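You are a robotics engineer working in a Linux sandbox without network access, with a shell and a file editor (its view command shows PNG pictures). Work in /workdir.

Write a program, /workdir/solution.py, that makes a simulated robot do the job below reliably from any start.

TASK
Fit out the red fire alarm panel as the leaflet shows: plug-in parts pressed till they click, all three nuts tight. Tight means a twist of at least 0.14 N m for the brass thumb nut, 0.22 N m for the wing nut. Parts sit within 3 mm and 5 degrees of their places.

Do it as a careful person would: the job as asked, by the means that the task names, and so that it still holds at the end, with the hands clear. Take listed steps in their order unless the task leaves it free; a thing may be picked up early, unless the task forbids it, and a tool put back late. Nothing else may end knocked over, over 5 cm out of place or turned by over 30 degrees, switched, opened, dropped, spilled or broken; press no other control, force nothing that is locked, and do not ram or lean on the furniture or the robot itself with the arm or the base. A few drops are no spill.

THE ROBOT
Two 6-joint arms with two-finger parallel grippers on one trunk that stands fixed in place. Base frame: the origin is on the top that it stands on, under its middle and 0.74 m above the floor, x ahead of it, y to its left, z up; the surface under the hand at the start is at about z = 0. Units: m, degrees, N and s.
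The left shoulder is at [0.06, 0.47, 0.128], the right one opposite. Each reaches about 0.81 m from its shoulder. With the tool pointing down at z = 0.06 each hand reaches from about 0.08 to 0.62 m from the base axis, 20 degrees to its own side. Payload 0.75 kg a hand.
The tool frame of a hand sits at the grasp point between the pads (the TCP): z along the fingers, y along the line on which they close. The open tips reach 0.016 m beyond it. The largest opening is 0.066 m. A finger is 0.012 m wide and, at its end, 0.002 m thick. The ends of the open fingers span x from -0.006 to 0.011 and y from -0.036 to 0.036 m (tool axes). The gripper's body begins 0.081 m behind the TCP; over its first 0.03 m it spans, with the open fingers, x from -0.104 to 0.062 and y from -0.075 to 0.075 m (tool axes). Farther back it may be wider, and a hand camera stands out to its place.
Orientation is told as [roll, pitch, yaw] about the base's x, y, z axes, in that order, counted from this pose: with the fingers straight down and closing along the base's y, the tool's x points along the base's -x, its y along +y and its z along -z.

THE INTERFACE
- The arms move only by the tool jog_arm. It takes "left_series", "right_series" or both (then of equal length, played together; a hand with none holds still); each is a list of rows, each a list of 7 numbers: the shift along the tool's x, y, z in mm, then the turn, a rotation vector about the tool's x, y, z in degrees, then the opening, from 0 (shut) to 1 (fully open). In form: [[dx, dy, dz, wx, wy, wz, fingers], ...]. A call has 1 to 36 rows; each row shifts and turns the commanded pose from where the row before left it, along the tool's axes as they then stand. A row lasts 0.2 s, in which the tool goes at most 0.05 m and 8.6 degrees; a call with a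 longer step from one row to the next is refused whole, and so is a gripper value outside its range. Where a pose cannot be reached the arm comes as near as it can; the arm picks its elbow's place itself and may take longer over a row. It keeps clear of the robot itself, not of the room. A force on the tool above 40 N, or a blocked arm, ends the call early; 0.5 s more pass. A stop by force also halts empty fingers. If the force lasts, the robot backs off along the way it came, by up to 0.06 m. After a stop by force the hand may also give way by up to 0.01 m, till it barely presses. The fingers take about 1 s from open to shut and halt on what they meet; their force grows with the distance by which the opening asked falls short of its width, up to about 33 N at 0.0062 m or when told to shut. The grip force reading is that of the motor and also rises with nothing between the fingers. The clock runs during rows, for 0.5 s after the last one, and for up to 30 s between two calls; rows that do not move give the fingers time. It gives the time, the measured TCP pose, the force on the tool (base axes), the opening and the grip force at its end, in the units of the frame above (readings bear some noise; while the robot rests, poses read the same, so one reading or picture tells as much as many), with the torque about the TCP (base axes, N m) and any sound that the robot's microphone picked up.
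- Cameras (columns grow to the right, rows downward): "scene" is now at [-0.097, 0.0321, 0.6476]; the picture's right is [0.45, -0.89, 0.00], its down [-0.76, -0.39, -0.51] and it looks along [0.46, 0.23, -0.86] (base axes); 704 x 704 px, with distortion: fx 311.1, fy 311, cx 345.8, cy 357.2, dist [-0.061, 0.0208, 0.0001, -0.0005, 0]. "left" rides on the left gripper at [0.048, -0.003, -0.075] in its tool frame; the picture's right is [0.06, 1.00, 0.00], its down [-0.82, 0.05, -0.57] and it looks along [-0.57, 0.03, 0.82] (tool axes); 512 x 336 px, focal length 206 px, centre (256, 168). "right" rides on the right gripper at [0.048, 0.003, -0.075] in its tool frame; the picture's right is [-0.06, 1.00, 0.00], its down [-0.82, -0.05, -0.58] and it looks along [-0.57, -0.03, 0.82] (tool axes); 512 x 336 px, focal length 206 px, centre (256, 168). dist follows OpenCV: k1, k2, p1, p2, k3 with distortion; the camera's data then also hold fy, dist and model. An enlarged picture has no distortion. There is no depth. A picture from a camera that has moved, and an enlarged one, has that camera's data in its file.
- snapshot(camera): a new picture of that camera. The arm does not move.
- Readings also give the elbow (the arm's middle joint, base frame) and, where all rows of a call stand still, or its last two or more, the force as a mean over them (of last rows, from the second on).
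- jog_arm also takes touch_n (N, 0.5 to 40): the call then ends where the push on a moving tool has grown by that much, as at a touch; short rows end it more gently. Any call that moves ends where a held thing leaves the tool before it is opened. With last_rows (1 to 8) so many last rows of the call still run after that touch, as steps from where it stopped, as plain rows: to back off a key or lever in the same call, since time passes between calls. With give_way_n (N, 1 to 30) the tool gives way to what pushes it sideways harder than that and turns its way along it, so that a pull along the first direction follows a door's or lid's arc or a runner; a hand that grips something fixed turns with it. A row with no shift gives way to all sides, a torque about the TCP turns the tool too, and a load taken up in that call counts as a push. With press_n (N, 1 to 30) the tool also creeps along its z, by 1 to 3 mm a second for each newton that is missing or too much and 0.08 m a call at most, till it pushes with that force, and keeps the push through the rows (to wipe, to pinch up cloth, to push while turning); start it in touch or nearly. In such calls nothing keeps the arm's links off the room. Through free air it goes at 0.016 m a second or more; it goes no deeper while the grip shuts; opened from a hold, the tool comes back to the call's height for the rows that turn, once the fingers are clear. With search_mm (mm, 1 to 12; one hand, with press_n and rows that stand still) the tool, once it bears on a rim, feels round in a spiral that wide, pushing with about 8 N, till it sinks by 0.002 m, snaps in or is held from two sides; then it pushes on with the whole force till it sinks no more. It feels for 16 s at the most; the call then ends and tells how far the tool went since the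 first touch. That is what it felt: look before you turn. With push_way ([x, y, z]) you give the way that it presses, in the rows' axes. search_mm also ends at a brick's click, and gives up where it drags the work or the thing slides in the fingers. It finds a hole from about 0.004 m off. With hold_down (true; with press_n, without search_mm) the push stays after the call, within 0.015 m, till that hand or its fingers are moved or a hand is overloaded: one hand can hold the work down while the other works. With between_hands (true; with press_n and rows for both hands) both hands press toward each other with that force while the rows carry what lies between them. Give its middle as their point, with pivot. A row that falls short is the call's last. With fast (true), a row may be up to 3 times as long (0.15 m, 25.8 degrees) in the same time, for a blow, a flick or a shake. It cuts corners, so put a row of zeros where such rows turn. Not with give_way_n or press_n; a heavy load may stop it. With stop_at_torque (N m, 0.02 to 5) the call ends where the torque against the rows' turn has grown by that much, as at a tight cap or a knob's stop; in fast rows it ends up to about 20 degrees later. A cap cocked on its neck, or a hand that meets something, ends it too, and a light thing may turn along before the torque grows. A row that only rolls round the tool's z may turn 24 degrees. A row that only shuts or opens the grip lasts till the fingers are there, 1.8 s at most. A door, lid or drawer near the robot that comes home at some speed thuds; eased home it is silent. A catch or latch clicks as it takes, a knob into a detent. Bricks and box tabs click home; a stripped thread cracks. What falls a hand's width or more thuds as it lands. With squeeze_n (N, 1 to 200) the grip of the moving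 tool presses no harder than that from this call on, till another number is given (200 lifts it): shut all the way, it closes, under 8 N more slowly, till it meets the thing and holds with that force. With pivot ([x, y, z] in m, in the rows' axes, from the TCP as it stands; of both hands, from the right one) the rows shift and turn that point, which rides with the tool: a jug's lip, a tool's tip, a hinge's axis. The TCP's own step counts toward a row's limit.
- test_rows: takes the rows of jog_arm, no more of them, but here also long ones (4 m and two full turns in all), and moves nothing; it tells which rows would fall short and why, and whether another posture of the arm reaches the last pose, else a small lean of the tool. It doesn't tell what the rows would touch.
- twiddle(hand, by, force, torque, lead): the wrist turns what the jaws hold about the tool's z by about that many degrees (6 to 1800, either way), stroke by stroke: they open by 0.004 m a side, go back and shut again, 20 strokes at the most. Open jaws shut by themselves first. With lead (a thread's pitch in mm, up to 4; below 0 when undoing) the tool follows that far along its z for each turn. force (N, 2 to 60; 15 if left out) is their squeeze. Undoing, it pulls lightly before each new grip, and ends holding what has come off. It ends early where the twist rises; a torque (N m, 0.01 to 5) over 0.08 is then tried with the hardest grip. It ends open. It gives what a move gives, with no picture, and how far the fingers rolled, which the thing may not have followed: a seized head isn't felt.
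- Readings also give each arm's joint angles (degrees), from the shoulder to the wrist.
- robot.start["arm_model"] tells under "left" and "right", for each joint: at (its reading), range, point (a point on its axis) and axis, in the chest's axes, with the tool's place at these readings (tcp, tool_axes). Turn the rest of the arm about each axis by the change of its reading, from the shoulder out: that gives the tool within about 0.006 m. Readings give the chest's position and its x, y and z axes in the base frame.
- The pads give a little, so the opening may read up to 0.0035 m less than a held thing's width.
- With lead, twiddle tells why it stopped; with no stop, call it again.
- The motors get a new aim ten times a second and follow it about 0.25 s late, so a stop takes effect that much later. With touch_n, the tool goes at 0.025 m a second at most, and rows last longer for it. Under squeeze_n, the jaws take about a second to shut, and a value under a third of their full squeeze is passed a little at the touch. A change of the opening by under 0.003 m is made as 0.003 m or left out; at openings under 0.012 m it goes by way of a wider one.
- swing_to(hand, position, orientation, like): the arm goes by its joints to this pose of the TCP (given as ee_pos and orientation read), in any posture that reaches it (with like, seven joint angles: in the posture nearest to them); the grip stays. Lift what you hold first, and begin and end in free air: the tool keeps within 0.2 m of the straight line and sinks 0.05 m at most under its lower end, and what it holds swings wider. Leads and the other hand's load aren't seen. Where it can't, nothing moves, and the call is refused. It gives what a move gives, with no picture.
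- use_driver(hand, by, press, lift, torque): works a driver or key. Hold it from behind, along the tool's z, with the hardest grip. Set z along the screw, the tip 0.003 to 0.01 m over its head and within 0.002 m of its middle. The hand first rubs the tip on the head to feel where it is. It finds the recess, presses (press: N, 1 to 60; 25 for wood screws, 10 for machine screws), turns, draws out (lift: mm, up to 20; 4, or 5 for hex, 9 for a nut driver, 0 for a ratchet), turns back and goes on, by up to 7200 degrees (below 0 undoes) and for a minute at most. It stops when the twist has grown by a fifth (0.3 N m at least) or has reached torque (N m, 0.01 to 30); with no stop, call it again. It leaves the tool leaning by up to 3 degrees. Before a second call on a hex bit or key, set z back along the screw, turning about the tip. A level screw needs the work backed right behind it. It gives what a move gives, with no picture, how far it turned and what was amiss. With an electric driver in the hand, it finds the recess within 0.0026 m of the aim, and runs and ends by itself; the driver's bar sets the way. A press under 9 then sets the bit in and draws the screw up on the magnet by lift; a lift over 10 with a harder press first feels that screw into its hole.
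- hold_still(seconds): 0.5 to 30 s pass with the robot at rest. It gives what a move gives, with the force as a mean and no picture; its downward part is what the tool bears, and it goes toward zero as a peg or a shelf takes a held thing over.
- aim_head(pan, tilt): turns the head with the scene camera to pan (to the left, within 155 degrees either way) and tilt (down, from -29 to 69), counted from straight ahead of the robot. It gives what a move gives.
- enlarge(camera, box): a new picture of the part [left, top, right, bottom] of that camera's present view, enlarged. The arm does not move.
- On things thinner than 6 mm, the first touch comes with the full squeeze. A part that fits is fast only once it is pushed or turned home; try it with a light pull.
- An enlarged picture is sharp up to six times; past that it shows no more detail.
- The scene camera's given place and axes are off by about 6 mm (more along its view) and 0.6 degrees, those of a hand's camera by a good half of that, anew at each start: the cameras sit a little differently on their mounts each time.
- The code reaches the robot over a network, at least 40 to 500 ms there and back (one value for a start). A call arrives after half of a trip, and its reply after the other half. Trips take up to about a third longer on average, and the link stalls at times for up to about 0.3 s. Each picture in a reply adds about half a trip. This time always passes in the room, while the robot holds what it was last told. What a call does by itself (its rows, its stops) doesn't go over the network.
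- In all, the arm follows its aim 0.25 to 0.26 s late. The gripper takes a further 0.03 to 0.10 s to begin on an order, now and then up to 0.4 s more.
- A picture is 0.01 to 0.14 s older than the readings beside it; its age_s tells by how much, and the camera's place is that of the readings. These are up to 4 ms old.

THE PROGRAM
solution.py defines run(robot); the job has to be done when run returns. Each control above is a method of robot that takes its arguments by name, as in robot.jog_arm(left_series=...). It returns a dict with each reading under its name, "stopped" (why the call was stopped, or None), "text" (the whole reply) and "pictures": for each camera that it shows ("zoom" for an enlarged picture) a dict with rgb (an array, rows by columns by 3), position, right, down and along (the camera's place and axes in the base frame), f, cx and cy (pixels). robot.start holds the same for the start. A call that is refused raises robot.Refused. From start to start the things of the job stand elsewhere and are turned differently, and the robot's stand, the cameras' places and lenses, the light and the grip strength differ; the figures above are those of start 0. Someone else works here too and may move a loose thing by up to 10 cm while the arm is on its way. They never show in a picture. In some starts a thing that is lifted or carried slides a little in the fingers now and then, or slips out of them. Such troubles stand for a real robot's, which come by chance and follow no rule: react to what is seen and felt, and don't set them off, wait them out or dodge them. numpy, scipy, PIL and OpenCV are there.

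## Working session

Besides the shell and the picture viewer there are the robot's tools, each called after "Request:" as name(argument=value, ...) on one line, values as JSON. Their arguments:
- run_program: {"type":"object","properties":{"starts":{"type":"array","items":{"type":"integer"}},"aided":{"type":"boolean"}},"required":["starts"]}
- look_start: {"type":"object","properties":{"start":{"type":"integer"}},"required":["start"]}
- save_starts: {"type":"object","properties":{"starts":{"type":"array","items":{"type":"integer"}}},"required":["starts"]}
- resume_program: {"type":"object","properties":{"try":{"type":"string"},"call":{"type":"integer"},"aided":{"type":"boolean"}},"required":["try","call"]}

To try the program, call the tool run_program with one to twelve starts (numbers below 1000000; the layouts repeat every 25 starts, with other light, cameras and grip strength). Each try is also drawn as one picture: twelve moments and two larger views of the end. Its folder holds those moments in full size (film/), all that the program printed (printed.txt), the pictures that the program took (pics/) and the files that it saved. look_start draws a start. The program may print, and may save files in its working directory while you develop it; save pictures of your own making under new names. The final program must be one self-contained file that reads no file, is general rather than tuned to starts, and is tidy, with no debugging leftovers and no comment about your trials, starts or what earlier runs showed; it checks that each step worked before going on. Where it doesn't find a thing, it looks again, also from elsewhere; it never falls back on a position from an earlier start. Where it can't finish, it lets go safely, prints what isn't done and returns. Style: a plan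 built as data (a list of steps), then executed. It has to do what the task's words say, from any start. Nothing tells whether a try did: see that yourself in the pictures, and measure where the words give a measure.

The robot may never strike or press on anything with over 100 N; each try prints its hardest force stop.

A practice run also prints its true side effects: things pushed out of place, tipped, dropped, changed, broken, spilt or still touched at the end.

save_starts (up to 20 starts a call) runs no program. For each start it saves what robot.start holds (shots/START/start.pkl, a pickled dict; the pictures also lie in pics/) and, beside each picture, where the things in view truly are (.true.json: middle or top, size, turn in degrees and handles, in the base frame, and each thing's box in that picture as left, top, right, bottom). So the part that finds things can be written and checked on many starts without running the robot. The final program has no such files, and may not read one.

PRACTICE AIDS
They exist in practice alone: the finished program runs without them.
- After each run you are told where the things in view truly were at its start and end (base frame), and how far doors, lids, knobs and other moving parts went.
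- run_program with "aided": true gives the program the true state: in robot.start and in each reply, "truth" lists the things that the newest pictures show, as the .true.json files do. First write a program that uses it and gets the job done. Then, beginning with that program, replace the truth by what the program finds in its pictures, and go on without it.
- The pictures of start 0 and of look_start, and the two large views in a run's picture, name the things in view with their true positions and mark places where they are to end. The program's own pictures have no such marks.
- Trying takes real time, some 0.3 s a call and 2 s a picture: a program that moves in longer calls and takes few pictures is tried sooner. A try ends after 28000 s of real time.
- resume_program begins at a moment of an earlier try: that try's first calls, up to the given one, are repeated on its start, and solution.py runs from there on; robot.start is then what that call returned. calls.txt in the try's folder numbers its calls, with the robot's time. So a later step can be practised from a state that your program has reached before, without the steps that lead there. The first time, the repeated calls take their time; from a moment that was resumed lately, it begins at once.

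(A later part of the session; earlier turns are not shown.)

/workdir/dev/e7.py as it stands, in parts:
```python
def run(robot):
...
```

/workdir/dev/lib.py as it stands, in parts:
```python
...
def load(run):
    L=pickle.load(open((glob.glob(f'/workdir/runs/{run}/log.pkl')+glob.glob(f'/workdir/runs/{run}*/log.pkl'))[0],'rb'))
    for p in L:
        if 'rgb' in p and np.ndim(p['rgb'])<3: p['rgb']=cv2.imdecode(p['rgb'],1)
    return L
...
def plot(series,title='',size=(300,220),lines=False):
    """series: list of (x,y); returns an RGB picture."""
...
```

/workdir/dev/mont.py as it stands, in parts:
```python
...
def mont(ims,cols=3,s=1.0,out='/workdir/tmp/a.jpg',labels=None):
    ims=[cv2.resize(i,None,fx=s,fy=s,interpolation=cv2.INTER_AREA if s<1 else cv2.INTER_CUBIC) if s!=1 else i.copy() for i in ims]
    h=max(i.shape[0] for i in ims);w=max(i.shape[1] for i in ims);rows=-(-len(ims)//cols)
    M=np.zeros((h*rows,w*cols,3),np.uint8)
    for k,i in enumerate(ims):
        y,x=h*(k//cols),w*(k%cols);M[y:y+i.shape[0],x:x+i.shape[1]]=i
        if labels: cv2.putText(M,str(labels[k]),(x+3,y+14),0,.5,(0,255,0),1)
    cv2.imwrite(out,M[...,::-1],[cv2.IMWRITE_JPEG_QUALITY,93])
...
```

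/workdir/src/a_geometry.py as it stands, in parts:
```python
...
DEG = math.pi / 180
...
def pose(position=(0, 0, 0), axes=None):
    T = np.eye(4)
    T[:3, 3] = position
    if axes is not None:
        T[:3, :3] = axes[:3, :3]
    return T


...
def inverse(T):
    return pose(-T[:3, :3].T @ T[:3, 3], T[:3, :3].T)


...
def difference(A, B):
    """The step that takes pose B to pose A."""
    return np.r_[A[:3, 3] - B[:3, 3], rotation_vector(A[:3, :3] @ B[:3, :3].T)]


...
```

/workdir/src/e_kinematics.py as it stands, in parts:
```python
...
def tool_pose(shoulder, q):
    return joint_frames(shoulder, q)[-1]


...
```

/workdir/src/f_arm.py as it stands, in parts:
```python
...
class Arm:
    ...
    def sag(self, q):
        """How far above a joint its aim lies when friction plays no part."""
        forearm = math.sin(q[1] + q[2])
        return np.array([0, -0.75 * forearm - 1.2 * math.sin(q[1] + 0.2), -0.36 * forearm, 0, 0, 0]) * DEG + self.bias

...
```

```bash
cd /workdir; cat src/f_arm.py src/g_calibration.py
```

```text
# ---------------------------------------------------------------------------
# The arms: soft joints with friction, whose readings are corrected by a calibration.
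# ---------------------------------------------------------------------------

FULL_OPENING = 0.066
FRICTION = np.array([0.19, 0.97, 0.52, 0.2, 0.28, 0.25]) * DEG    # a moving joint trails its aim by this
GIVE = np.array([0.4, 0.42, 0.27, 0.7, 0.8, 3.5]) * DEG           # and by this for each N m of load
LEAST_TURN = np.array([0.02, 0.04, 0.03, 0.06, 0.04, 0.15]) * DEG
ROW_LIMITS = np.array([0.0495, 8.5 * DEG])
MOST_ROWS = 36


class Trouble(Exception):
    """A step that did not work out."""


def zoom_box(pixel, half_height, width, height):
    """The part of a picture round a pixel, of the picture's own shape."""
    half = np.array([width / height, 1]) * np.clip(half_height, height / 12, height / 2)
    middle = np.clip(pixel, half, np.array([width, height]) - half)
    return [float(v) for v in (*(middle - half), *(middle + half))]


class Arm:
    ERRORS = np.r_[[5 * MM] * 3, [0.4 * DEG] * 2, [1 * DEG] * 3, [3 * DEG] * 3, [3.5 * MM] * 3, [0.35 * DEG] * 3]

    def __init__(self, robot, side):
        start = robot.start
        self.robot, self.side = robot, side
        self.given_shoulder = pose(np.add(start["chest position"], start["arm_model"][side]["point"][1]))
        self.lens = start["pictures"][side]
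        self.friction, self.bias = FRICTION.copy(), np.zeros(6)
        self.take(start)
        self.given_mount = inverse(self.read) @ camera_pose(self.lens)
        self.set_errors(np.zeros(len(self.ERRORS)))
        self.aim = pose(self.read[:3, 3], self.read)
        self.jaws = self.opening
        self.sounds = []

    def set_errors(self, errors):
        """Shift and lean of the shoulder, zeros of the joints, shift and turn of the camera's mount."""
        self.errors = errors
        self.shoulder = nudged(self.given_shoulder, np.r_[errors[:5], 0])
        self.zeros = errors[5:11]
        self.mount = nudged(self.given_mount, errors[11:])

    def camera(self, reading):
        return tool_pose(self.shoulder, reading + self.zeros) @ self.mount

    def error_rates(self, reading, point):
        """The step that each error gives to a thing at this point which is fixed to the camera."""
        q = reading + self.zeros
        tool = tool_pose(self.shoulder, q)
        joints = joint_rates(self.shoulder, q)
        joints[:3] += np.cross(joints[3:].T, point - tool[:3, 3]).T
        mount = lever(point - (tool @ self.mount)[:3, 3]) @ np.kron(np.eye(2), tool[:3, :3])
        return np.c_[lever(point - self.shoulder[:3, 3])[:, :5], joints, mount]

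    @property
    def joints(self):
        return self.reading + self.zeros

    @property
    def tool(self):
        return tool_pose(self.shoulder, self.joints)

    def take(self, reply):
        axes = Rotation.from_euler("xyz", reply[self.side + "_orientation"], degrees=True).as_matrix() @ TOOL_DOWN
        self.set_read(pose(reply[self.side + "_ee_pos"], axes))
        self.opening = reply[self.side + "_opening"]
        self.force = np.array(reply.get(self.side + "_mean force", reply[self.side + "_force"]))
        self.torque = np.array(reply[self.side + "_ft_torque"])
        self.reply = reply

    def set_read(self, T):
        self.read, self.reading = T, joint_angles(self.given_shoulder, T)

    def sag(self, q):
        """How far above a joint its aim lies when friction plays no part."""
        forearm = math.sin(q[1] + q[2])
        return np.array([0, -0.75 * forearm - 1.2 * math.sin(q[1] + 0.2), -0.36 * forearm, 0, 0, 0]) * DEG + self.bias

    def slack(self):
        return joint_angles(self.given_shoulder, self.aim) - self.reading - self.sag(self.reading)

    def guess_aim(self):
        """After a call that moved the commanded pose by itself, works that pose out from the force."""
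        rates = joint_rates(self.given_shoulder, self.reading)
        at_wrist = rates[:3] + np.cross(rates[3:].T, -WRIST_TO_TOOL * self.read[:3, 2]).T
        loads = np.r_[(at_wrist.T @ self.force)[:3], (rates[3:].T @ self.torque)[3:]]
        self.aim = tool_pose(self.given_shoulder, self.reading + self.sag(self.reading) - GIVE * loads)

    def send(self, rows, **options):
        reply = self.robot.jog_arm(**{self.side + "_series": rows}, **options)
        self.take(reply)
        self.sounds += [str(value) for key, value in reply.items() if "sound" in key]
        return not reply["stopped"] and not any("out of reach" in key for key in reply)

    def follow(self, path, jaws=None, push=None, rest=1, **options):
        """Takes the joints through a list of angles, one to a row, making up for friction and sag.

        push lists a force for each row which the tool is to exert there. Tells whether all rows ran."""
        start, slack = self.reading, self.slack()
        before = slack.copy()
        here, aim, rows = start, self.aim, []
        self.jaws = self.jaws if jaws is None else jaws
        fingers = float(np.clip(self.jaws / FULL_OPENING, 0, 1))
        for i, q in enumerate(path):
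            step = q - self.zeros - here
            moving = np.abs(step) > LEAST_TURN
            here, slack = here + step * moving, np.where(moving, np.sign(step) * self.friction, slack)
            load = 0 if push is None else GIVE * (joint_rates(self.shoulder, q)[:3].T @ push[i])
            goal = tool_pose(self.given_shoulder, here + self.sag(here) + slack + load)
            change = difference(goal, aim)
            count = max(1, math.ceil(max(np.linalg.norm(change.reshape(2, 3), axis=1) / ROW_LIMITS)))
            for _ in range(count):
                local = (change.reshape(2, 3) @ aim[:3, :3]) / count
                rows.append([*map(float, local[0] / MM), *map(float, local[1] / DEG), fingers])
                aim = aim @ pose(local[0], rotation(local[1]))
        rows += [[0.0] * 6 + [fingers]] * rest
        for i in range(0, len(rows), MOST_ROWS):
            if not self.send(rows[i:i + MOST_ROWS], **options):
                self.guess_aim()
                return False
        self.aim = aim
        if push is None:
            self.learn(start, before, slack)
        return True

    def learn(self, start, before, meant):
        """Joints that have just moved show their friction and sag."""
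        moved, slack = self.reading - start, self.slack()
        sliding = moved * np.sign(meant) > 0.12 * DEG
        excess = np.where(sliding, slack - meant, slack - np.clip(slack, -self.friction, self.friction))
        if np.abs(moved).max() < 6 * DEG:
            turned_back = sliding & (before * np.sign(meant) < -0.7 * self.friction)
            friction = np.clip(self.friction + 0.3 * turned_back * excess * np.sign(meant), FRICTION / 2, FRICTION * 2)
            excess, self.friction = excess - (friction - self.friction) * np.sign(meant), friction
        self.bias = self.bias + excess

    def line(self, goal, start=None, stride=0.03):
        """The joints along a straight move of the tool."""
        start = self.tool if start is None else start
        step = difference(goal, start)
        count = max(1, math.ceil(max(norm(step[:3]) / stride, norm(step[3:]) / (6 * DEG))))
        path = joint_angles(self.shoulder, np.array([nudged(start, step * (i + 1) / count) for i in range(count)]))
        if np.isnan(path).any():
            raise Trouble("out of reach")
        return list(path)

    def sweep(self, goal, start=None):
        """The joints along a move in which they all turn evenly."""
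        start = self.joints if start is None else start
        probes = [tool_pose(self.shoulder, start + t * (goal - start)) for t in np.linspace(0, 1, 7)]
        steps = np.array([difference(a, b) for a, b in zip(probes[1:], probes)]).reshape(-1, 2, 3)
        count = max(1, math.ceil(6 * (np.linalg.norm(steps, axis=2) / ROW_LIMITS).max() / 0.93))
        return [start + (goal - start) * (i + 1) / count for i in range(count)]

    def look(self, point=None, radius=None, screens=()):
        """A picture from the hand's camera: the whole view, or so far round a point."""
        if point is None:
            picture = self.robot.snapshot(camera=self.side)["pictures"][self.side]
        else:
            wide = View(self.lens, self.camera(self.reading))
            box = zoom_box(wide.pixels(point), wide.f * radius / wide.depth(point), wide.width, wide.height)
            picture = self.robot.enlarge(camera=self.side, box=box)["pictures"]["zoom"]
        self.set_read(camera_pose(picture) @ inverse(self.given_mount))
        fingers = finger_screen(round(self.opening / MM))
        view = View(picture, self.camera(self.reading), [(fingers, self.tool), *screens])
        view.reading = self.reading
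        return view


# ---------------------------------------------------------------------------
# The head's camera, and the calibration of all three cameras on the case.
# ---------------------------------------------------------------------------

class Head:
    ERRORS = np.r_[[5 * MM, 5 * MM, 8 * MM], [0.6 * DEG] * 3]

    def __init__(self, robot):
        self.robot = robot
        self.errors = np.zeros(6)
        self.lens, self.facing = robot.start["pictures"]["scene"], None

    def set_errors(self, errors):
        self.errors = errors

    def camera(self, reading):
        return reading @ nudged(np.eye(4), self.errors)

    def error_rates(self, reading, point):
        return lever(point - self.camera(reading)[:3, 3]) @ np.kron(np.eye(2), reading[:3, :3])

    def face(self, pan, tilt=52):
        if self.facing != (pan, tilt):
            self.robot.aim_head(pan=pan, tilt=tilt)
            self.lens, self.facing = self.robot.snapshot(camera="scene")["pictures"]["scene"], (pan, tilt)

    def look(self, point, radius):
        """An enlarged picture of what lies so far round a point."""
        wide = View(self.lens, self.camera(camera_pose(self.lens)))
        flat = (wide.pixels(point) - wide.centre) / wide.f
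        k1, k2 = (*self.lens.get("dist", ()), 0, 0)[:2]
        pixel = wide.centre + wide.f * flat * (1 + k1 * (flat @ flat) + k2 * (flat @ flat) ** 2)
        box = zoom_box(pixel, wide.f * radius / wide.depth(point), wide.width, wide.height)
        picture = self.robot.enlarge(camera="scene", box=box)["pictures"]["zoom"]
        view = View(picture, self.camera(camera_pose(picture)))
        view.reading = camera_pose(picture)
        return view

    def survey(self):
        """Pictures that cover the bench."""
        views = []
        for pan, columns in ((45, (0.66, 0.38)), (5, (0.12, -0.12)), (-30, (-0.38,))):
            self.face(pan)
            views += [self.look(np.array([x, y, 0]), 0.22) for y in columns for x in (0.16, 0.48)]
        return views


class Calibration:
    """Finds the errors of the cameras' given poses, and the place of the case, from fits of case and fingers."""

    SLOP = np.r_[[0.15 * MM] * 3, [0.04 * DEG] * 3]

    def __init__(self, eyes, case):
        self.eyes, self.case, self.sightings = eyes, case, []
        ends = np.cumsum([3] + [len(eye.ERRORS) for eye in eyes])
        self.columns = {eye: slice(a, b) for eye, a, b in zip(eyes, ends, ends[1:])}
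        self.prior = 1 / np.concatenate([[0.05, 0.05, 0.1]] + [eye.ERRORS for eye in eyes]) ** 2
        self.covariance = np.diag(1 / self.prior)

    def rates(self, eye, reading, point, of_fingers=False):
        J = np.zeros((6, len(self.prior)))
        J[:, self.columns[eye]] = eye.error_rates(reading, point)
        if of_fingers:
            J[:, :self.columns[eye].stop - 6] = 0
        else:
            J[(0, 1, 5), (0, 1, 2)] = -1
        return J

    def spread(self, eye, reading, point):
        """How far off the case may seem to be from a posture, as a covariance."""
        J = self.rates(eye, reading, point)
        return J @ self.covariance @ J.T

    def add(self, eye, view, fit, of_fingers=False):
        axes = np.kron(np.eye(2), view.T[:3, :3])
        noise = 9 * np.linalg.inv(fit.stiffness + doubt(0.1, 1.0)) + np.diag(self.SLOP ** 2)
        self.sightings.append((eye, view.reading, inverse(view.T) @ fit.T, axes.T @ np.linalg.inv(noise) @ axes, of_fingers))

    def solve(self):
        for _ in range(4):
            errors = np.concatenate([np.zeros(3)] + [eye.errors for eye in self.eyes])
            normal, pull = np.diag(self.prior), -self.prior * errors
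            for eye, reading, seen, weight, of_fingers in self.sightings:
                camera = eye.camera(reading)
                axes = np.kron(np.eye(2), camera[:3, :3])
                miss = difference(camera @ seen, camera @ inverse(eye.mount) if of_fingers else self.case)
                weight = axes @ weight @ axes.T
                weight = weight / math.sqrt(1 + miss @ weight @ miss / 20)
                J = self.rates(eye, reading, (camera @ seen)[:3, 3], of_fingers)
                normal, pull = normal + J.T @ weight @ J, pull - J.T @ weight @ miss
            self.covariance = np.linalg.inv(normal)
            step = self.covariance @ pull
            self.case = nudged(self.case, np.r_[step[:2], 0, 0, 0, step[2]])
            for eye in self.eyes:
                eye.set_errors(eye.errors + step[self.columns[eye]])

    def sight_case(self, eye, view, shape):
        """Fits the case in a view, looking as widely as the errors still allow, and learns from it."""
        view.T = eye.camera(view.reading)
        spread = self.spread(eye, view.reading, self.case[:3, 3]) + np.diag(np.r_[[MM] * 3, [0.3 * DEG] * 3] ** 2)
        sizes = 3 * np.sqrt(np.diag(spread))
        turns = np.linspace(-sizes[5], sizes[5], 1 + 2 * min(6, int(sizes[5] / (1.5 * DEG))))
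        starts = search(view, shape, [self.case @ turn(z=a) for a in turns], min(max(sizes[:2]), 0.06), grain=2 * MM)
        fits = [refine([view], shape, T, np.linalg.inv(9 * spread), spreads=(4, 2.5, 1.5, 0.9), guess=self.case)
                for _, T in starts[:2 if sizes[0] > 8 * MM else 1]]
        fit = max(fits, key=lambda f: f.score, default=Fit(self.case))
        if fit.score > 0.42 and fit.count > 120:
            self.add(eye, view, fit)
            self.solve()
        return fit

    def sight_fingers(self, arm, views, openings):
        """Fits the fingers in views at several openings, which gives the camera's place on the hand."""
        shapes = [Shape(finger_solids(opening / MM), 1.0) for opening in openings]
        for view in views:
            view.T, view.reading, view.screens = arm.camera(arm.reading), arm.reading, []
        stiffness = doubt(4 * MM, 0.3 * DEG, arm.tool)
        starts = [arm.tool @ shift(*d) for d in itertools.product((-4 * MM, 0, 4 * MM), repeat=3) if sum(map(bool, d)) < 2]
        fit = max((refine(views, shapes, T, stiffness, spreads=(9, 5, 2.5, 1.2), guess=arm.tool) for T in starts),
                  key=lambda f: f.score)
        if fit.score > 0.4:
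            self.add(arm, views[0], fit, of_fingers=True)
            self.solve()
        return fit

    def best_postures(self, arm, postures, count):
        """Picks those that tell most about the arm's errors."""
        covariance, chosen, here = self.covariance.copy(), [], arm.joints
        noise = np.r_[[0.3 * MM] * 3, [0.15 * DEG] * 3]
        rates = [self.rates(arm, q - arm.zeros, self.case[:3, 3]) / noise[:, None]
                 * (0.25 / norm(arm.camera(q - arm.zeros)[:3, 3] - self.case[:3, 3])) ** 1.5 for q in postures]
        for _ in range(count):
            gains = [np.linalg.slogdet(np.eye(6) + J @ covariance @ J.T)[1] - 0.3 * np.abs(q - here).max()
                     for q, J in zip(postures, rates)]
            best = int(np.argmax(gains))
            J, here = rates.pop(best), postures.pop(best)
            covariance -= covariance @ J.T @ np.linalg.solve(np.eye(6) + J @ covariance @ J.T, J @ covariance)
            chosen.append(here)
        return chosen
```

```bash
cd /workdir; cat dev/lib.py dev/e6.py dev/e7.py dev/mont.py
```

```text
import sys,glob,pickle,time,os
os.environ.setdefault('OMP_NUM_THREADS','1')
for _f in sorted(glob.glob('/workdir/src/*.py')): exec(compile(open(_f).read(),_f,'exec'))
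sys.path.insert(0,'/workdir/dev')
from mont import mont
np.set_printoptions(precision=3,suppress=True,linewidth=200)
def load(run):
    L=pickle.load(open((glob.glob(f'/workdir/runs/{run}/log.pkl')+glob.glob(f'/workdir/runs/{run}*/log.pkl'))[0],'rb'))
    for p in L:
        if 'rgb' in p and np.ndim(p['rgb'])<3: p['rgb']=cv2.imdecode(p['rgb'],1)
    return L
def draw(view,bodies,s=1,g=.7,crop=None):
    im=(255*(view.rgb/255.)**g).astype('u1');im=cv2.resize(im,None,fx=s,fy=s,interpolation=cv2.INTER_CUBIC);allp=[]
    for i,(shape,T) in enumerate(bodies):
        o=Outline(view,shape,T,[b for j,b in enumerate(bodies) if j!=i],most=3000)
        if not len(o.points): continue
        o.measure(3);a=o.agreement(np.zeros(len(o.points)));allp.append(o.pixels)
        for p,k in zip((o.pixels+.5)*s-.5,a): cv2.circle(im,(int(round(p[0]*16)),int(round(p[1]*16))),12,(0,255,0) if k>.35 else (255,0,255),-1,cv2.LINE_AA,4)
    if crop and allp:
        c=(allp[0].min(0)+allp[0].max(0))/2*s;im=cv2.getRectSubPix(im,(crop,crop) if np.isscalar(crop) else crop,(float(round(c[0]))+.5,float(round(c[1]))+.5))
    return im
def bundle(build,params,groups,free=None,spreads=(3,2,1.5,1,1,.8),spacing=2.,hold=2.,stiff=None):
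    """groups: list of [views,T]; refines params (mm) and each T."""
    free=list(free or params);p0=dict(params)
    for spread in spreads:
        cache={}
        def get(key):
            if key not in cache:
                bd=(lambda p:build(p,key)) if key is not None else build
                shape=Shape(bd(params),spacing);D=[]
                for k in free:
                    for e in (1e-4,-1e-4):
                        s2=Shape(bd({**params,k:params[k]+e}),spacing)
                        if len(s2.points)==len(shape.points): D.append((s2.points-shape.points)/e);break
                    else: D.append(0*shape.points)
                cache[key]=shape,np.stack(D,-1)
            return cache[key]
        data=[]
        for g in groups:
            d=[]
            for v in g[0]:
                shape,D=get(getattr(v,'key',None));o=Outline(v,shape,g[1],getattr(v,'others',()),most=1500)
                if len(o.points)<6: continue
                o.measure(int(2.5*spread+2));J=o.rates(g[1][:3,3])
                d.append((o,np.c_[J,np.einsum('ni,nik->nk',J[:,:3]@g[1][:3,:3],D[o.index])]))
            data.append(d)
        n=len(free);dp=np.zeros(n);steps=np.zeros((len(groups),6));K=doubt(.02,.1) if stiff is None else stiff
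        for it in range(5):
            H=np.eye(n)/hold**2;b=-np.array([params[k]-p0[k] for k in free])/hold**2;keep=[]
            for d,st in zip(data,steps):
                A=np.zeros((6+n,6+n));c=np.zeros(6+n);A[:6,:6]=K
                for o,J in d:
                    off,w=o.match(J@np.r_[st,dp],spread);w=w/(.5+spread)**2;A+=(J.T*w)@J;c+=J.T@(w*off)
                Ai=np.linalg.inv(A[:6,:6]);H+=A[6:,6:]-A[6:,:6]@Ai@A[:6,6:];b+=c[6:]-A[6:,:6]@Ai@c[:6];keep.append((Ai,A[:6,6:],c[:6]))
            dp=np.linalg.solve(H,b);steps=np.array([Ai@(c-B@dp) for Ai,B,c in keep])
        for k,d in zip(free,dp): params[k]+=d
        for g,st in zip(groups,steps): g[1]=nudged(g[1],st)
    sd=np.sqrt(np.diag(np.linalg.inv(H)))
    print(' '.join(f'{k}={params[k]:.2f}'+(f'({s:.2f})' if s>.08 else '') for k,s in zip(free,sd)))
    return params
def plot(series,title='',size=(300,220),lines=False):
    """series: list of (x,y); returns an RGB picture."""
    w,h=size;im=np.full((h,w,3),255,'u1');X=np.concatenate([s[0] for s in series]);Y=np.concatenate([s[1] for s in series])
    x0,x1,y0,y1=X.min(),X.max()+1e-9,Y.min(),Y.max()+1e-9
    f=lambda x,y:(int(40+(x-x0)/(x1-x0)*(w-48)),int(h-18-(y-y0)/(y1-y0)*(h-36)))
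    if x0<0<x1: cv2.line(im,f(0,y0),f(0,y1),(200,200,200))
    if y0<0<y1: cv2.line(im,f(x0,0),f(x1,0),(200,200,200))
    for s,c in zip(series,[(200,0,0),(0,140,0),(0,0,220),(200,120,0),(150,0,150),(0,150,150)]*9):
        pts=[f(x,y) for x,y in zip(*s)]
        for p in pts: cv2.circle(im,p,2,c,-1)
        if lines: cv2.polylines(im,[np.array(pts)],False,c)
    for t,p in((f'{y1:.2f}',(0,22)),(f'{y0:.2f}',(0,h-18)),(f'{x0:.2f}',(36,h-3)),(f'{x1:.2f}',(w-45,h-3)),(title,(70,11))): cv2.putText(im,t,p,0,.38,(0,0,0))
    return im
def view_of(p):
    v=View(dict(rgb=p['rgb'],f=p['f'],cx=p['cx'],cy=p['cy']),p['T']);v.reading=p['reading']
    if p.get('tool') is not None: v.screens=[(finger_screen(round(p['opening']/MM)),p['tool'])]
    return v
def gam(im,g=.7): return (255*(im/255.)**g).astype('u1')
import pickle,time
np.set_printoptions(precision=2,suppress=True,linewidth=200)
U=np.r_[[1000]*3,[1/DEG]*3]
LOG=[]
def keep(tag,view,arm=None,**k):
    LOG.append(dict(tag=tag,rgb=cv2.imencode('.jpg',view.rgb,[1,98])[1],f=view.f,cx=view.centre[0]+.5,cy=view.centre[1]+.5,T=view.T,reading=view.reading,side=arm.side if arm else 'scene',
        tool=arm.tool if arm else None,opening=arm.opening if arm else None,**k));return view
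def tool(p,yaw=0,tilt=0,roll=0): return pose(p)@turn(z=yaw*DEG)@turn(y=tilt*DEG)@turn(x=roll*DEG)@pose(axes=TOOL_DOWN)
HULL=np.array([(x,y,z) for b in((-36,36,-76,76,-81,-112),(30,66,-14,14,-68,-100),(-116,-40,-24,24,-104,-165),(-1,9,-35,35,16,0)) for x in b[:2] for y in b[2:4] for z in b[4:]])*MM
def ok(q): return not np.isnan(q).any() and (q>JOINT_LOW+.1).all() and (q<JOINT_HIGH-.1).all() and q[2]>30*DEG and q[4]>20*DEG and abs(q[3])<80*DEG
def park(A):
    T=A.tool;T[2,3]=max(T[2,3],.2)
    q=joint_angles(A.shoulder,T)
    if not ok(q): q=A.joints+np.array([0,-12,0,0,12,0])*DEG
    g=joint_angles(A.shoulder,tool([.24,.5*np.sign(A.shoulder[1,3]),.3]))
    A.follow(A.sweep(q)+A.sweep(g,q))
def hop(A,q):
    up=lambda q:q+np.array([0,-1,0,0,1,0])*max(0,.15-apply(tool_pose(A.shoulder,q),HULL)[:,2].min())/.45
    a,b=up(A.joints),up(q)
    A.follow(A.sweep(a)+A.sweep(b,a)+A.sweep(q,b))
def setup(robot,case):
    arms=[Arm(robot,'left'),Arm(robot,'right')];H=Head(robot)
    for A in arms: park(A)
    CASE=Shape(case_solids(),2.5);C=Calibration([*arms,H],case);rng=np.random.default_rng(0)
    H.face(round(math.degrees(math.atan2(case[1,3],case[0,3]+.1))))
    v=keep('case',H.look(case[:3,3],.19));f=C.sight_case(H,v,CASE);print('head',f.score,f.count)
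    for A in arms:
        P=[]
        for i in range(4000):
            T=tool([0,0,0],rng.uniform(-180,180),rng.uniform(-35,45),rng.uniform(-40,40))
            T[:3,3]=apply(C.case,[rng.uniform(-.05,.05),rng.uniform(-.03,.03),.02])-T[:3,:3]@(np.array([.048,0,-.075])+np.array([-.28,0,.96])*rng.uniform(.22,.4))
            q=joint_angles(A.shoulder,T);h=apply(T,HULL)
            if ok(q) and h[:,2].min()>.125 and h[:,0].max()<.5 and h[:,0].min()>.08: P.append(q)
            if len(P)>150: break
        print(A.side,len(P),i)
        for k,q in enumerate(C.best_postures(A,P,7)):
            hop(A,q);t=time.time();v=keep('case',A.look(),A);f=C.sight_case(A,v,CASE)
            print(k,'lag',(A.joints-q)/DEG,'fit',round(f.score,2),f.count,difference(f.T,C.case)*U,round(time.time()-t,1))
        vs=[];os_=[]
        for w in(.05,.03,.012):
            A.follow([],jaws=w,rest=3);vs.append(keep('fingers',A.look(apply(A.tool,[0,0,.005]),.026),A));os_.append(A.opening)
        t=time.time();f=C.sight_fingers(A,vs,os_);print('fingers',f.score,f.count,difference(f.T,A.tool)*U,time.time()-t);A.jaws=.066
        print(A.side,A.errors/np.r_[[MM]*3,[DEG]*8,[MM]*3,[DEG]*3]);park(A)
    print('head',H.errors*U,'case',C.case[:3,3]*1000,heading(C.case)/DEG)
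    for eye,reading,seen,w,fg in C.sightings:
        cam=eye.camera(reading);m=difference(cam@seen,cam@inverse(eye.mount) if fg else C.case);a=np.kron(np.eye(2),cam[:3,:3]);print(getattr(eye,'side','head'),fg,m*U,round(m@a@w@a.T@m,1))
    return arms,H,C
def run(robot):
    tr={t['name']:t for t in robot.start['truth']};c=tr['red panel case']
    (L,R),H,C=setup(robot,pose((c['centre'][0]+.006,c['centre'][1]-.005,0))@turn(z=(c['yaw']+1)*DEG))
    rng=np.random.default_rng(1)
    for A in(L,R):
        sg=np.sign(A.shoulder[1,3])
        for p in([.3,.3*sg,.13],[.36,.02*sg,.13]):
            T=tool(p,-40*sg);hop(A,joint_angles(A.shoulder,shift(z=.03)@T));print('hop',difference(A.tool,shift(z=.03)@T)*U)
            for i in range(7):
                T=shift(*rng.normal(0,.001,2)*(i>0),-.004*(i<4))@T if i else T;A.follow(A.line(T));print('  ',difference(A.tool,T)*U,A.friction/DEG,A.bias/DEG)
        park(A)
    if abs(c['centre'][1]+.02)<.002 and abs(c['centre'][0]-.35)<.002:
        def close(A,tag,P,r,views,d=.15):
            for yaw,tilt in views:
                T=tool([0,0,0],yaw,tilt);ray=unit([-.048,0,.11])
                for dd in np.arange(d,.24,.01):
                    T[:3,3]=np.array(P)-T[:3,:3]@(np.array([.048,0,-.075])+ray*dd);h=apply(T,HULL);q=joint_angles(A.shoulder,T)
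                    if h[:,2].min()>(.058 if tag!='tower' else .09): break
                if not ok(q) or ((h[:,0]>.52)&(h[:,1]>-.26)).any() or (np.hypot(h[:,0]-.02,h[:,1])<.07).any(): print('skip',tag,yaw,tilt);continue
                hop(A,q);keep(tag,A.look(np.array(P),r),A)
            return
        V=((20,0),(110,10),(-70,10),(150,35),(60,35),(-30,35),(-110,35))
        for n,P,r in(('wing',[.305,-.42,.01],.026),('buzzer',[.29,-.24,.014],.025),('nut',[.13,-.103,.006],.025),('yellow',[.136,-.312,.007],.025),('fuse',[.175,-.098,.005],.025),('relay',[.467,-.473,.008],.025),('card',[.42,-.263,.025],.055),('display',[.612,-.29,.015],.045)):
            close(R,n,P,r,V if n!='display' else((20,-10),(60,-10),(20,20),(70,25),(-10,10),(120,10),(150,-20)))
        park(R)
    pickle.dump(LOG+[dict(tag='errors',f=0,left=L.errors,right=R.errors,head=H.errors,case=C.case)],open('log.pkl','wb'))
def run(robot):
    rng=np.random.default_rng(3);out=[]
    arms=[Arm(robot,'left'),Arm(robot,'right')]
    for A in arms: park(A)
    for A in arms:
        sg=np.sign(A.shoulder[1,3]);A.learn=lambda *a:None;A.bias[:]=0;A.friction=FRICTION.copy()
        A.take(robot.swing_to(hand=A.side,position=[.25,.45*sg,.28],orientation=[0,0,0]));A.aim=tool([.25,.45*sg,.28])
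        for n in range(9):
            while True:
                r,a=rng.uniform(.18,.6),rng.uniform(-75,10)*sg
                T=tool([.06+r*math.cos(a*DEG),.47*sg+r*math.sin(a*DEG),rng.uniform(.125,.16)],rng.uniform(-180,180),rng.uniform(-30,30)*(n%2));q=joint_angles(A.shoulder,T);h=apply(T,HULL)
                if ok(q) and h[:,0].max()<.5 and h[:,0].min()>.08 and sg*T[1,3]>0: break
            for i in range(9):
                q0=A.reading;a0=joint_angles(A.given_shoulder,A.aim)
                if i==0: hop(A,q);goal=q
                else:
                    goal=A.joints+rng.choice([-1,1],6)*rng.choice([.08,.2,.5],6)*DEG if i%2 else joint_angles(A.shoulder,T);A.follow([goal],rest=i%3)
                e=dict(side=A.side,i=i,q0=q0,a0=a0,goal=goal,q=A.reading,aim=joint_angles(A.given_shoulder,A.aim),force=A.force,torque=A.torque,rest=i%3,clock=A.reply['clock'],ja=A.reply[A.side+'_joint angles'])
                A.look();e['q1']=A.reading
                if i%4==0: robot.hold_still(seconds=3);A.look();e['q3']=A.reading
                out.append(e)
        park(A)
    pickle.dump(out,open('log.pkl','wb'))
#!/usr/bin/env python3
"""mont.py RUN idx... [-c cols] [-s scale]  -> tmp/a.png from log.pkl"""
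import sys,glob,pickle,cv2,numpy as np
def mont(ims,cols=3,s=1.0,out='/workdir/tmp/a.jpg',labels=None):
    ims=[cv2.resize(i,None,fx=s,fy=s,interpolation=cv2.INTER_AREA if s<1 else cv2.INTER_CUBIC) if s!=1 else i.copy() for i in ims]
    h=max(i.shape[0] for i in ims);w=max(i.shape[1] for i in ims);rows=-(-len(ims)//cols)
    M=np.zeros((h*rows,w*cols,3),np.uint8)
    for k,i in enumerate(ims):
        y,x=h*(k//cols),w*(k%cols);M[y:y+i.shape[0],x:x+i.shape[1]]=i
        if labels: cv2.putText(M,str(labels[k]),(x+3,y+14),0,.5,(0,255,0),1)
    cv2.imwrite(out,M[...,::-1],[cv2.IMWRITE_JPEG_QUALITY,93])
def load(run): return pickle.load(open(glob.glob(f'/workdir/runs/{run}*/log.pkl')[0],'rb'))
if __name__=='__main__':
    a=sys.argv[1:];cols=3;s=1.;g=1.
    if '-c' in a: i=a.index('-c');cols=int(a[i+1]);del a[i:i+2]
    if '-s' in a: i=a.index('-s');s=float(a[i+1]);del a[i:i+2]
    if '-g' in a: i=a.index('-g');g=float(a[i+1]);del a[i:i+2]
    L=load(a[0]);idx=[int(x) for x in a[1:]]
    if not idx: print([(i,p['tag'],round(p['f'])) for i,p in enumerate(L)])
    else: mont([(255*(L[i]['rgb']/255.)**g).astype(np.uint8) for i in idx],cols,s,labels=[f"{i} {L[i]['tag']}" for i in idx])
```

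```bash
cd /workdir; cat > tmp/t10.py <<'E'
exec(open('/workdir/dev/lib.py').read())
ims=[]
for run in('011_start1','011_start3'):
    L=pickle.load(open(f'/workdir/runs/{run}/log.pkl','rb'))
    for side in('left','right'):
        E=[e for e in L if e['side']==side]
        for j in range(6):
            S=[]
            for sel in(lambda e:e['i']==0,lambda e:e['i']>0):
                x=np.array([(e['q1']-e['q0'])[j]/DEG for e in E if sel(e)]);y=np.array([(e['aim']-e['q1']-Arm.sag(type('x',(),dict(bias=0)),e['q1']))[j]/DEG for e in E if sel(e)])
                S.append((np.clip(x,-.8,.8),y))
            ims.append(plot(S,f'{run[4:]} {side} j{j}',(290,200)))
mont(ims,6)
E
python3 tmp/t10.py
```

```text
(no output)
```

View /workdir/tmp/a.jpg

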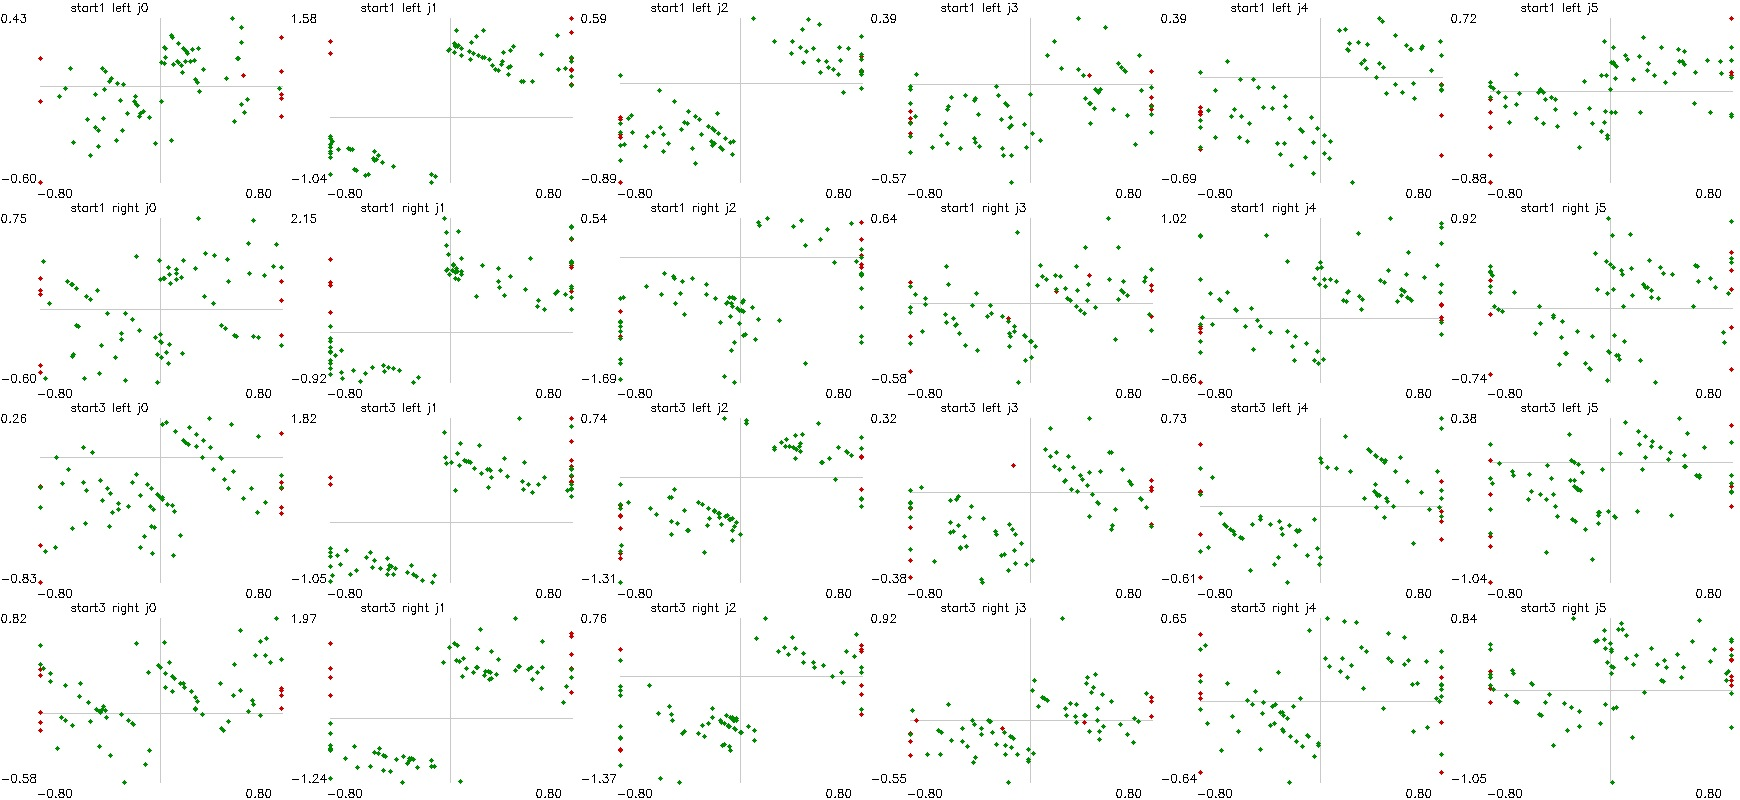

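```bash
cd /workdir; cat > tmp/t10.py <<'E'
exec(open('/workdir/dev/lib.py').read())
ims=[]
for run in('011_start1','011_start3'):
    L=pickle.load(open(f'/workdir/runs/{run}/log.pkl','rb'))
    for side in('left','right'):
        E=[e for e in L if e['side']==side]
        for j in range(6):
            S=[]
            x=np.array([(e['q1']-e['q0'])[j]/DEG for e in E]);y=np.array([(e['aim']-e['q1']-Arm.sag(type('x',(),dict(bias=0)),e['q1']))[j]/DEG for e in E]);t=np.arange(len(E));i=np.array([e['i'] for e in E])
            for m in((x>.05)&(i>0),(x<-.05)&(i>0),(abs(x)<=.05)&(i>0),i==0):
                if m.any(): S.append((t[m],y[m]))
            ims.append(plot(S,f'{run[4:]} {side} j{j}',(320,220)))
mont(ims,6)
L=pickle.load(open(f'/workdir/runs/011_start1/log.pkl','rb'))
for e in L[:27]:
    print(e['i'],e['rest'],'move',(e['q']-e['q0'])/DEG,'lag',(e['aim']-e['q'])/DEG,'creep',(e['q1']-e['q'])[:3]/DEG, ((e['q3']-e['q1'])/DEG)[:3] if 'q3' in e else '')
E
python3 tmp/t10.py
```

```text
0 0 move [-49.174   5.742  20.927   0.351 -26.044 -78.524] lag [-0.493  0.345 -0.074  0.086 -0.345 -0.818] creep [0.107 0.019 0.015] [-0.014  0.069  0.171]
1 1 move [-0.563 -0.986  0.475 -0.104 -0.413 -0.499] lag [-0.127 -0.916 -0.224 -0.176 -0.067  0.049] creep [ 0.132  0.051 -0.065] 
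2 2 move [ 0.144  1.138 -0.932  0.144  0.707 -0.053] lag [ 0.08   0.055 -0.779  0.149  0.17  -0.426] creep [ 0.108 -0.001 -0.072] 
3 0 move [ 0.152  0.639 -0.405 -0.326  0.398 -0.706] lag [ 0.118  0.375 -0.964 -0.374  0.382  0.246] creep [ 0.075  0.073 -0.072] 
4 1 move [-0.415 -1.571  0.95   0.403 -0.732  0.782] lag [-0.22  -1.025 -0.141  0.027 -0.032 -0.117] creep [ 0.118 -0.014 -0.049] [-0.039 -0.138  0.158]
5 2 move [-0.561  0.407  0.321  0.573  0.571 -0.15 ] lag [-0.129  0.215 -0.07   0.127  0.209 -0.075] creep [ 0.146  0.073 -0.1  ] 
6 0 move [ 0.406  0.34  -0.569 -1.013 -0.473 -0.414] lag [ 0.089  0.246 -0.941 -0.005 -0.041 -0.277] creep [ 0.169  0.129 -0.145] 
7 1 move [-0.109 -0.521 -0.211  0.342  0.258 -0.187] lag [-0.161 -1.091 -0.738  0.358  0.222 -0.152] creep [ 0.18   0.025 -0.063] 
8 2 move [-0.341  0.228  0.702 -0.173  0.238 -0.261] lag [-0.188  0.385 -0.184 -0.155  0.175 -0.038] creep [ 0.088  0.067 -0.044] [-0.061  0.052  0.105]
0 0 move [ 43.225   9.458  -3.67  -14.047  -7.771  -9.068] lag [ 0.176  0.084 -0.795 -0.306 -0.268 -0.207] creep [ 0.227  0.172 -0.134] [ 0.01   0.055 -0.146]
1 1 move [ 0.339 -0.632 -0.166  0.557  0.522  0.561] lag [-0.069 -1.449 -0.773  0.143  0.258 -0.111] creep [ 0.149 -0.005 -0.024] 
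2 2 move [-0.824  0.408  0.639 -0.514 -0.259 -0.947] lag [-0.105  0.086  0.075 -0.385 -0.266 -0.022] creep [ 0.244  0.13  -0.121] 
3 0 move [ 0.386  0.854 -0.212  0.084 -0.556 -0.119] lag [ 0.004 -0.008 -0.845  0.316 -0.224 -0.331] creep [ 0.163  0.117 -0.145] 
4 1 move [-0.643 -1.51   0.471 -0.387  1.03  -0.298] lag [-0.255 -1.445  0.082 -0.111  0.022 -0.131] creep [ 0.18   0.088 -0.068] [-0.046 -0.085  0.161]
5 2 move [-0.2   -0.671 -0.225  0.088  0.223 -0.22 ] lag [-0.19  -1.396 -0.714  0.192  0.257 -0.23 ] creep [ 0.164  0.126 -0.123] 
6 0 move [-0.414  0.89   0.158  0.369 -0.314 -0.013] lag [ 0.06   0.147  0.179 -0.199 -0.263  0.434] creep [ 0.148  0.117 -0.075] 
7 1 move [-0.646 -0.078 -0.364  0.559  0.302 -0.815] lag [-0.044 -1.585 -0.574  0.141  0.058  0.065] creep [ 0.162 -0.027 -0.072] 
8 2 move [ 0.662 -0.511  0.762 -1.115 -0.28   0.819] lag [ 0.114 -1.294 -0.071 -0.034 -0.102  0.188] creep [ 0.123  0.008 -0.05 ] [-0.001 -0.084  0.094]
0 0 move [  9.379   3.324  -2.758  14.567   1.279 164.635] lag [ 0.225  0.003 -0.756 -0.103 -0.174  0.259] creep [ 0.131 -0.068  0.065] [ 0.021  0.104 -0.188]
1 1 move [-0.161  0.312  0.77   0.275  0.648  0.487] lag [-0.109  0.07  -0.085  0.125  0.132  0.263] creep [ 0.082 -0.001  0.029] 
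2 2 move [-0.174 -1.094 -0.61  -0.617 -0.682 -0.857] lag [-0.054 -1.189 -0.822 -0.273 -0.253 -0.021] creep [ 0.007 -0.046 -0.008] 
3 0 move [ 0.154 -0.556 -0.129  0.58   0.477 -0.269] lag [ 0.116 -1.266 -0.81   0.12   0.303 -0.481] creep [ 0.087 -0.098  0.062] 
4 1 move [-0.175  1.198  0.454 -0.925 -0.829  0.848] lag [-0.127  0.253 -0.161  0.003 -0.135 -0.191] creep [ 0.039 -0.034  0.072] [0.011 0.06  0.069]
5 2 move [-0.237  0.491 -0.342  0.362  0.768 -0.278] lag [-0.033  0.013 -0.714 -0.082  0.012 -0.172] creep [ 0.082 -0.111  0.083] 
6 0 move [ 0.101 -0.702 -0.19  -0.221 -0.826 -0.487] lag [ 0.257 -1.391 -0.893 -0.169 -0.264 -0.026] creep [ 0.095 -0.091  0.003] 
7 1 move [ 0.48   0.187  0.54   0.419 -0.288 -0.155] lag [ 0.21   0.206 -0.157 -0.019 -0.072  0.076] creep [ 0.035 -0.118  0.103] 
8 2 move [-0.678  0.354 -0.637 -0.455  0.207  0.434] lag [-0.055  0.218 -0.901 -0.232  0.192  0.164] creep [ 0.006 -0.011  0.007] [-0.197  0.036 -0.121]
```

View /workdir/tmp/a.jpg

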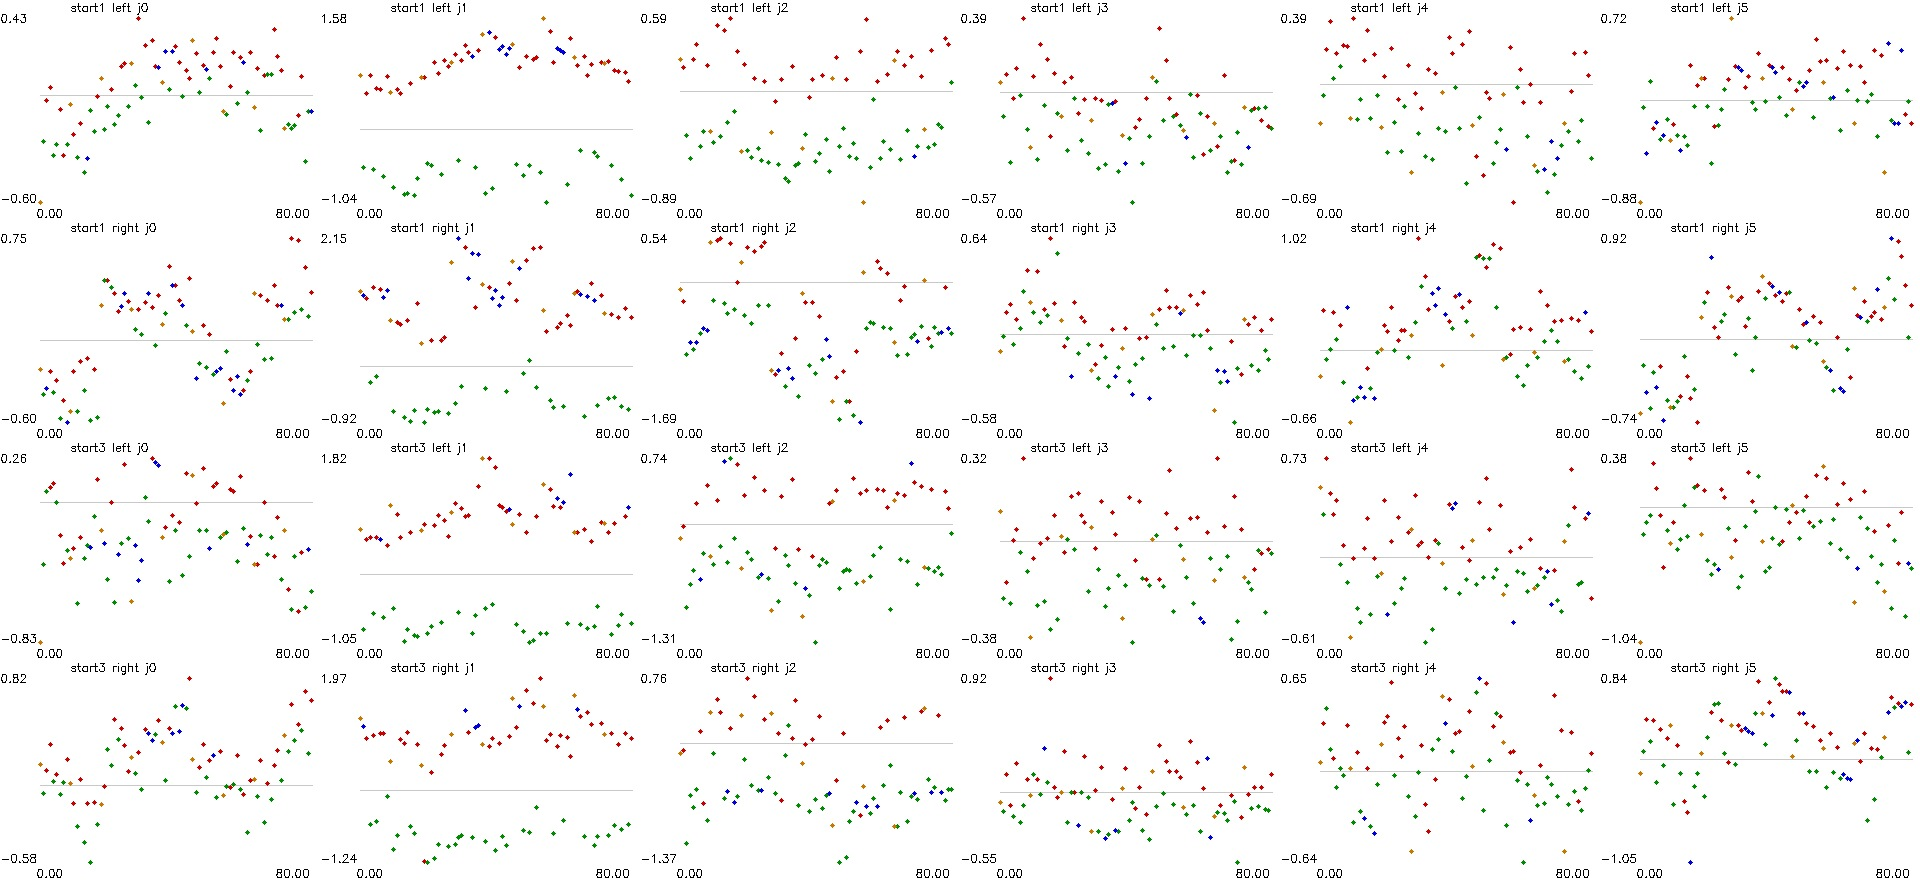

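```bash
cd /workdir; cat > tmp/t11.py <<'E'
exec(open('/workdir/dev/lib.py').read())
U=np.r_[[1000]*3,[1/DEG]*3]
ims=[]
for run in('011_start1','011_start3'):
    L=pickle.load(open(f'/workdir/runs/{run}/log.pkl','rb'))
    for side in('left','right'):
        S=pose((.06,.47 if side=='left' else -.47,.128))
        E=[e for e in L if e['side']==side]
        D=np.array([difference(inverse(tool_pose(S,e['q']))@tool_pose(S,e['q1']),np.eye(4))*U for e in E])
        print(run,side,'pic-reply',D.mean(0),D.std(0))
        for j in range(6): ims.append(plot([(np.arange(len(D)),D[:,j])],f'{run[4:]} {side} {j}',(320,200)))
        ja=np.array([e['ja'] for e in E]);q=np.array([e['q'] for e in E])/DEG
        print(ja[:3],q[:3])
mont(ims,6)
E
python3 tmp/t11.py; head -30 runs/011_start1/calls.txt | cut -c1-250
```

```text
011_start1 left pic-reply [ 0.027 -0.975 -0.114  0.104  0.039 -0.016] [0.591 0.469 0.235 0.07  0.063 0.036]
[[ 54.6 -25.3   0.  129.6   0.   76.2  83.9]
 [ 55.  -26.1   0.  130.2   0.1  75.6  84.3]
 [ 54.8 -25.1   0.  129.3   0.   76.3  84.3]] [[-54.583 -25.307 129.569   0.055  76.236 -83.896]
 [-55.053 -26.205 130.23   -0.041  75.577 -84.343]
 [-54.776 -25.017 129.234   0.051  76.281 -84.289]]
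011_start1 right pic-reply [-1.408  0.119  0.122  0.027  0.082 -0.018] [0.968 0.946 0.48  0.071 0.086 0.044]
[[  59.1  -13.7    0.   118.3   -0.1   75.8 -124.7]
 [  58.9  -13.6    0.   119.3   -0.2   76.  -124.9]
 [  58.9  -13.6    0.   118.1    0.    75.7 -124.9]] [[  58.991  -13.79   118.334   -0.007   75.817 -124.807]
 [  58.866  -13.66   119.295   -0.209   76.053 -124.891]
 [  58.838  -13.646  118.097    0.026   75.688 -124.869]]
011_start3 left pic-reply [-0.352 -0.583  0.024  0.075 -0.007  0.017] [0.483 0.377 0.294 0.059 0.045 0.049]
[[ 54.3 -25.2   0.  129.9   0.2  75.4  83.7]
 [ 54.7 -25.8   0.  130.7   0.2  74.6  84. ]
 [ 55.2 -25.    0.  129.7  -0.3  75.7  84.6]] [[-54.35  -25.218 129.994  -0.081  75.433 -83.829]
 [-54.695 -25.85  130.819  -0.157  74.544 -84.054]
 [-55.23  -25.055 129.755   0.347  75.67  -84.718]]
011_start3 right pic-reply [-0.89   0.474  0.184  0.054  0.039 -0.015] [0.72  0.701 0.326 0.053 0.062 0.034]
[[  59.1  -13.8    0.   118.4   -0.2   75.5 -124.9]
 [  58.5  -13.7    0.   119.2   -0.3   75.8 -125.3]
 [  59.1  -13.5    0.   118.4    0.    75.1 -124.9]] [[  59.059  -13.778  118.401   -0.144   75.402 -124.805]
 [  58.467  -13.641  119.212   -0.273   75.836 -125.37 ]
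 [  59.083  -13.469  118.421    0.085   75.105 -124.938]]
1 3.9 s jog_arm
2 7.0 s jog_arm
3 8.2 s swing_to
4 10.5 s jog_arm
5 10.8 s snapshot
6 14.6 s hold_still
7 14.8 s snapshot
8 16.0 s jog_arm
9 16.2 s snapshot
10 17.6 s jog_arm
11 17.9 s snapshot
12 18.9 s jog_arm
13 19.1 s snapshot
14 20.4 s jog_arm
15 20.6 s snapshot
16 24.4 s hold_still
17 24.7 s snapshot
18 26.1 s jog_arm
19 26.3 s snapshot
20 27.3 s jog_arm
21 27.5 s snapshot
22 28.7 s jog_arm
23 28.9 s snapshot
24 30.4 s jog_arm
25 30.6 s snapshot
26 34.4 s hold_still
27 34.6 s snapshot
28 37.7 s jog_arm
29 37.9 s snapshot
30 41.7 s hold_still
```

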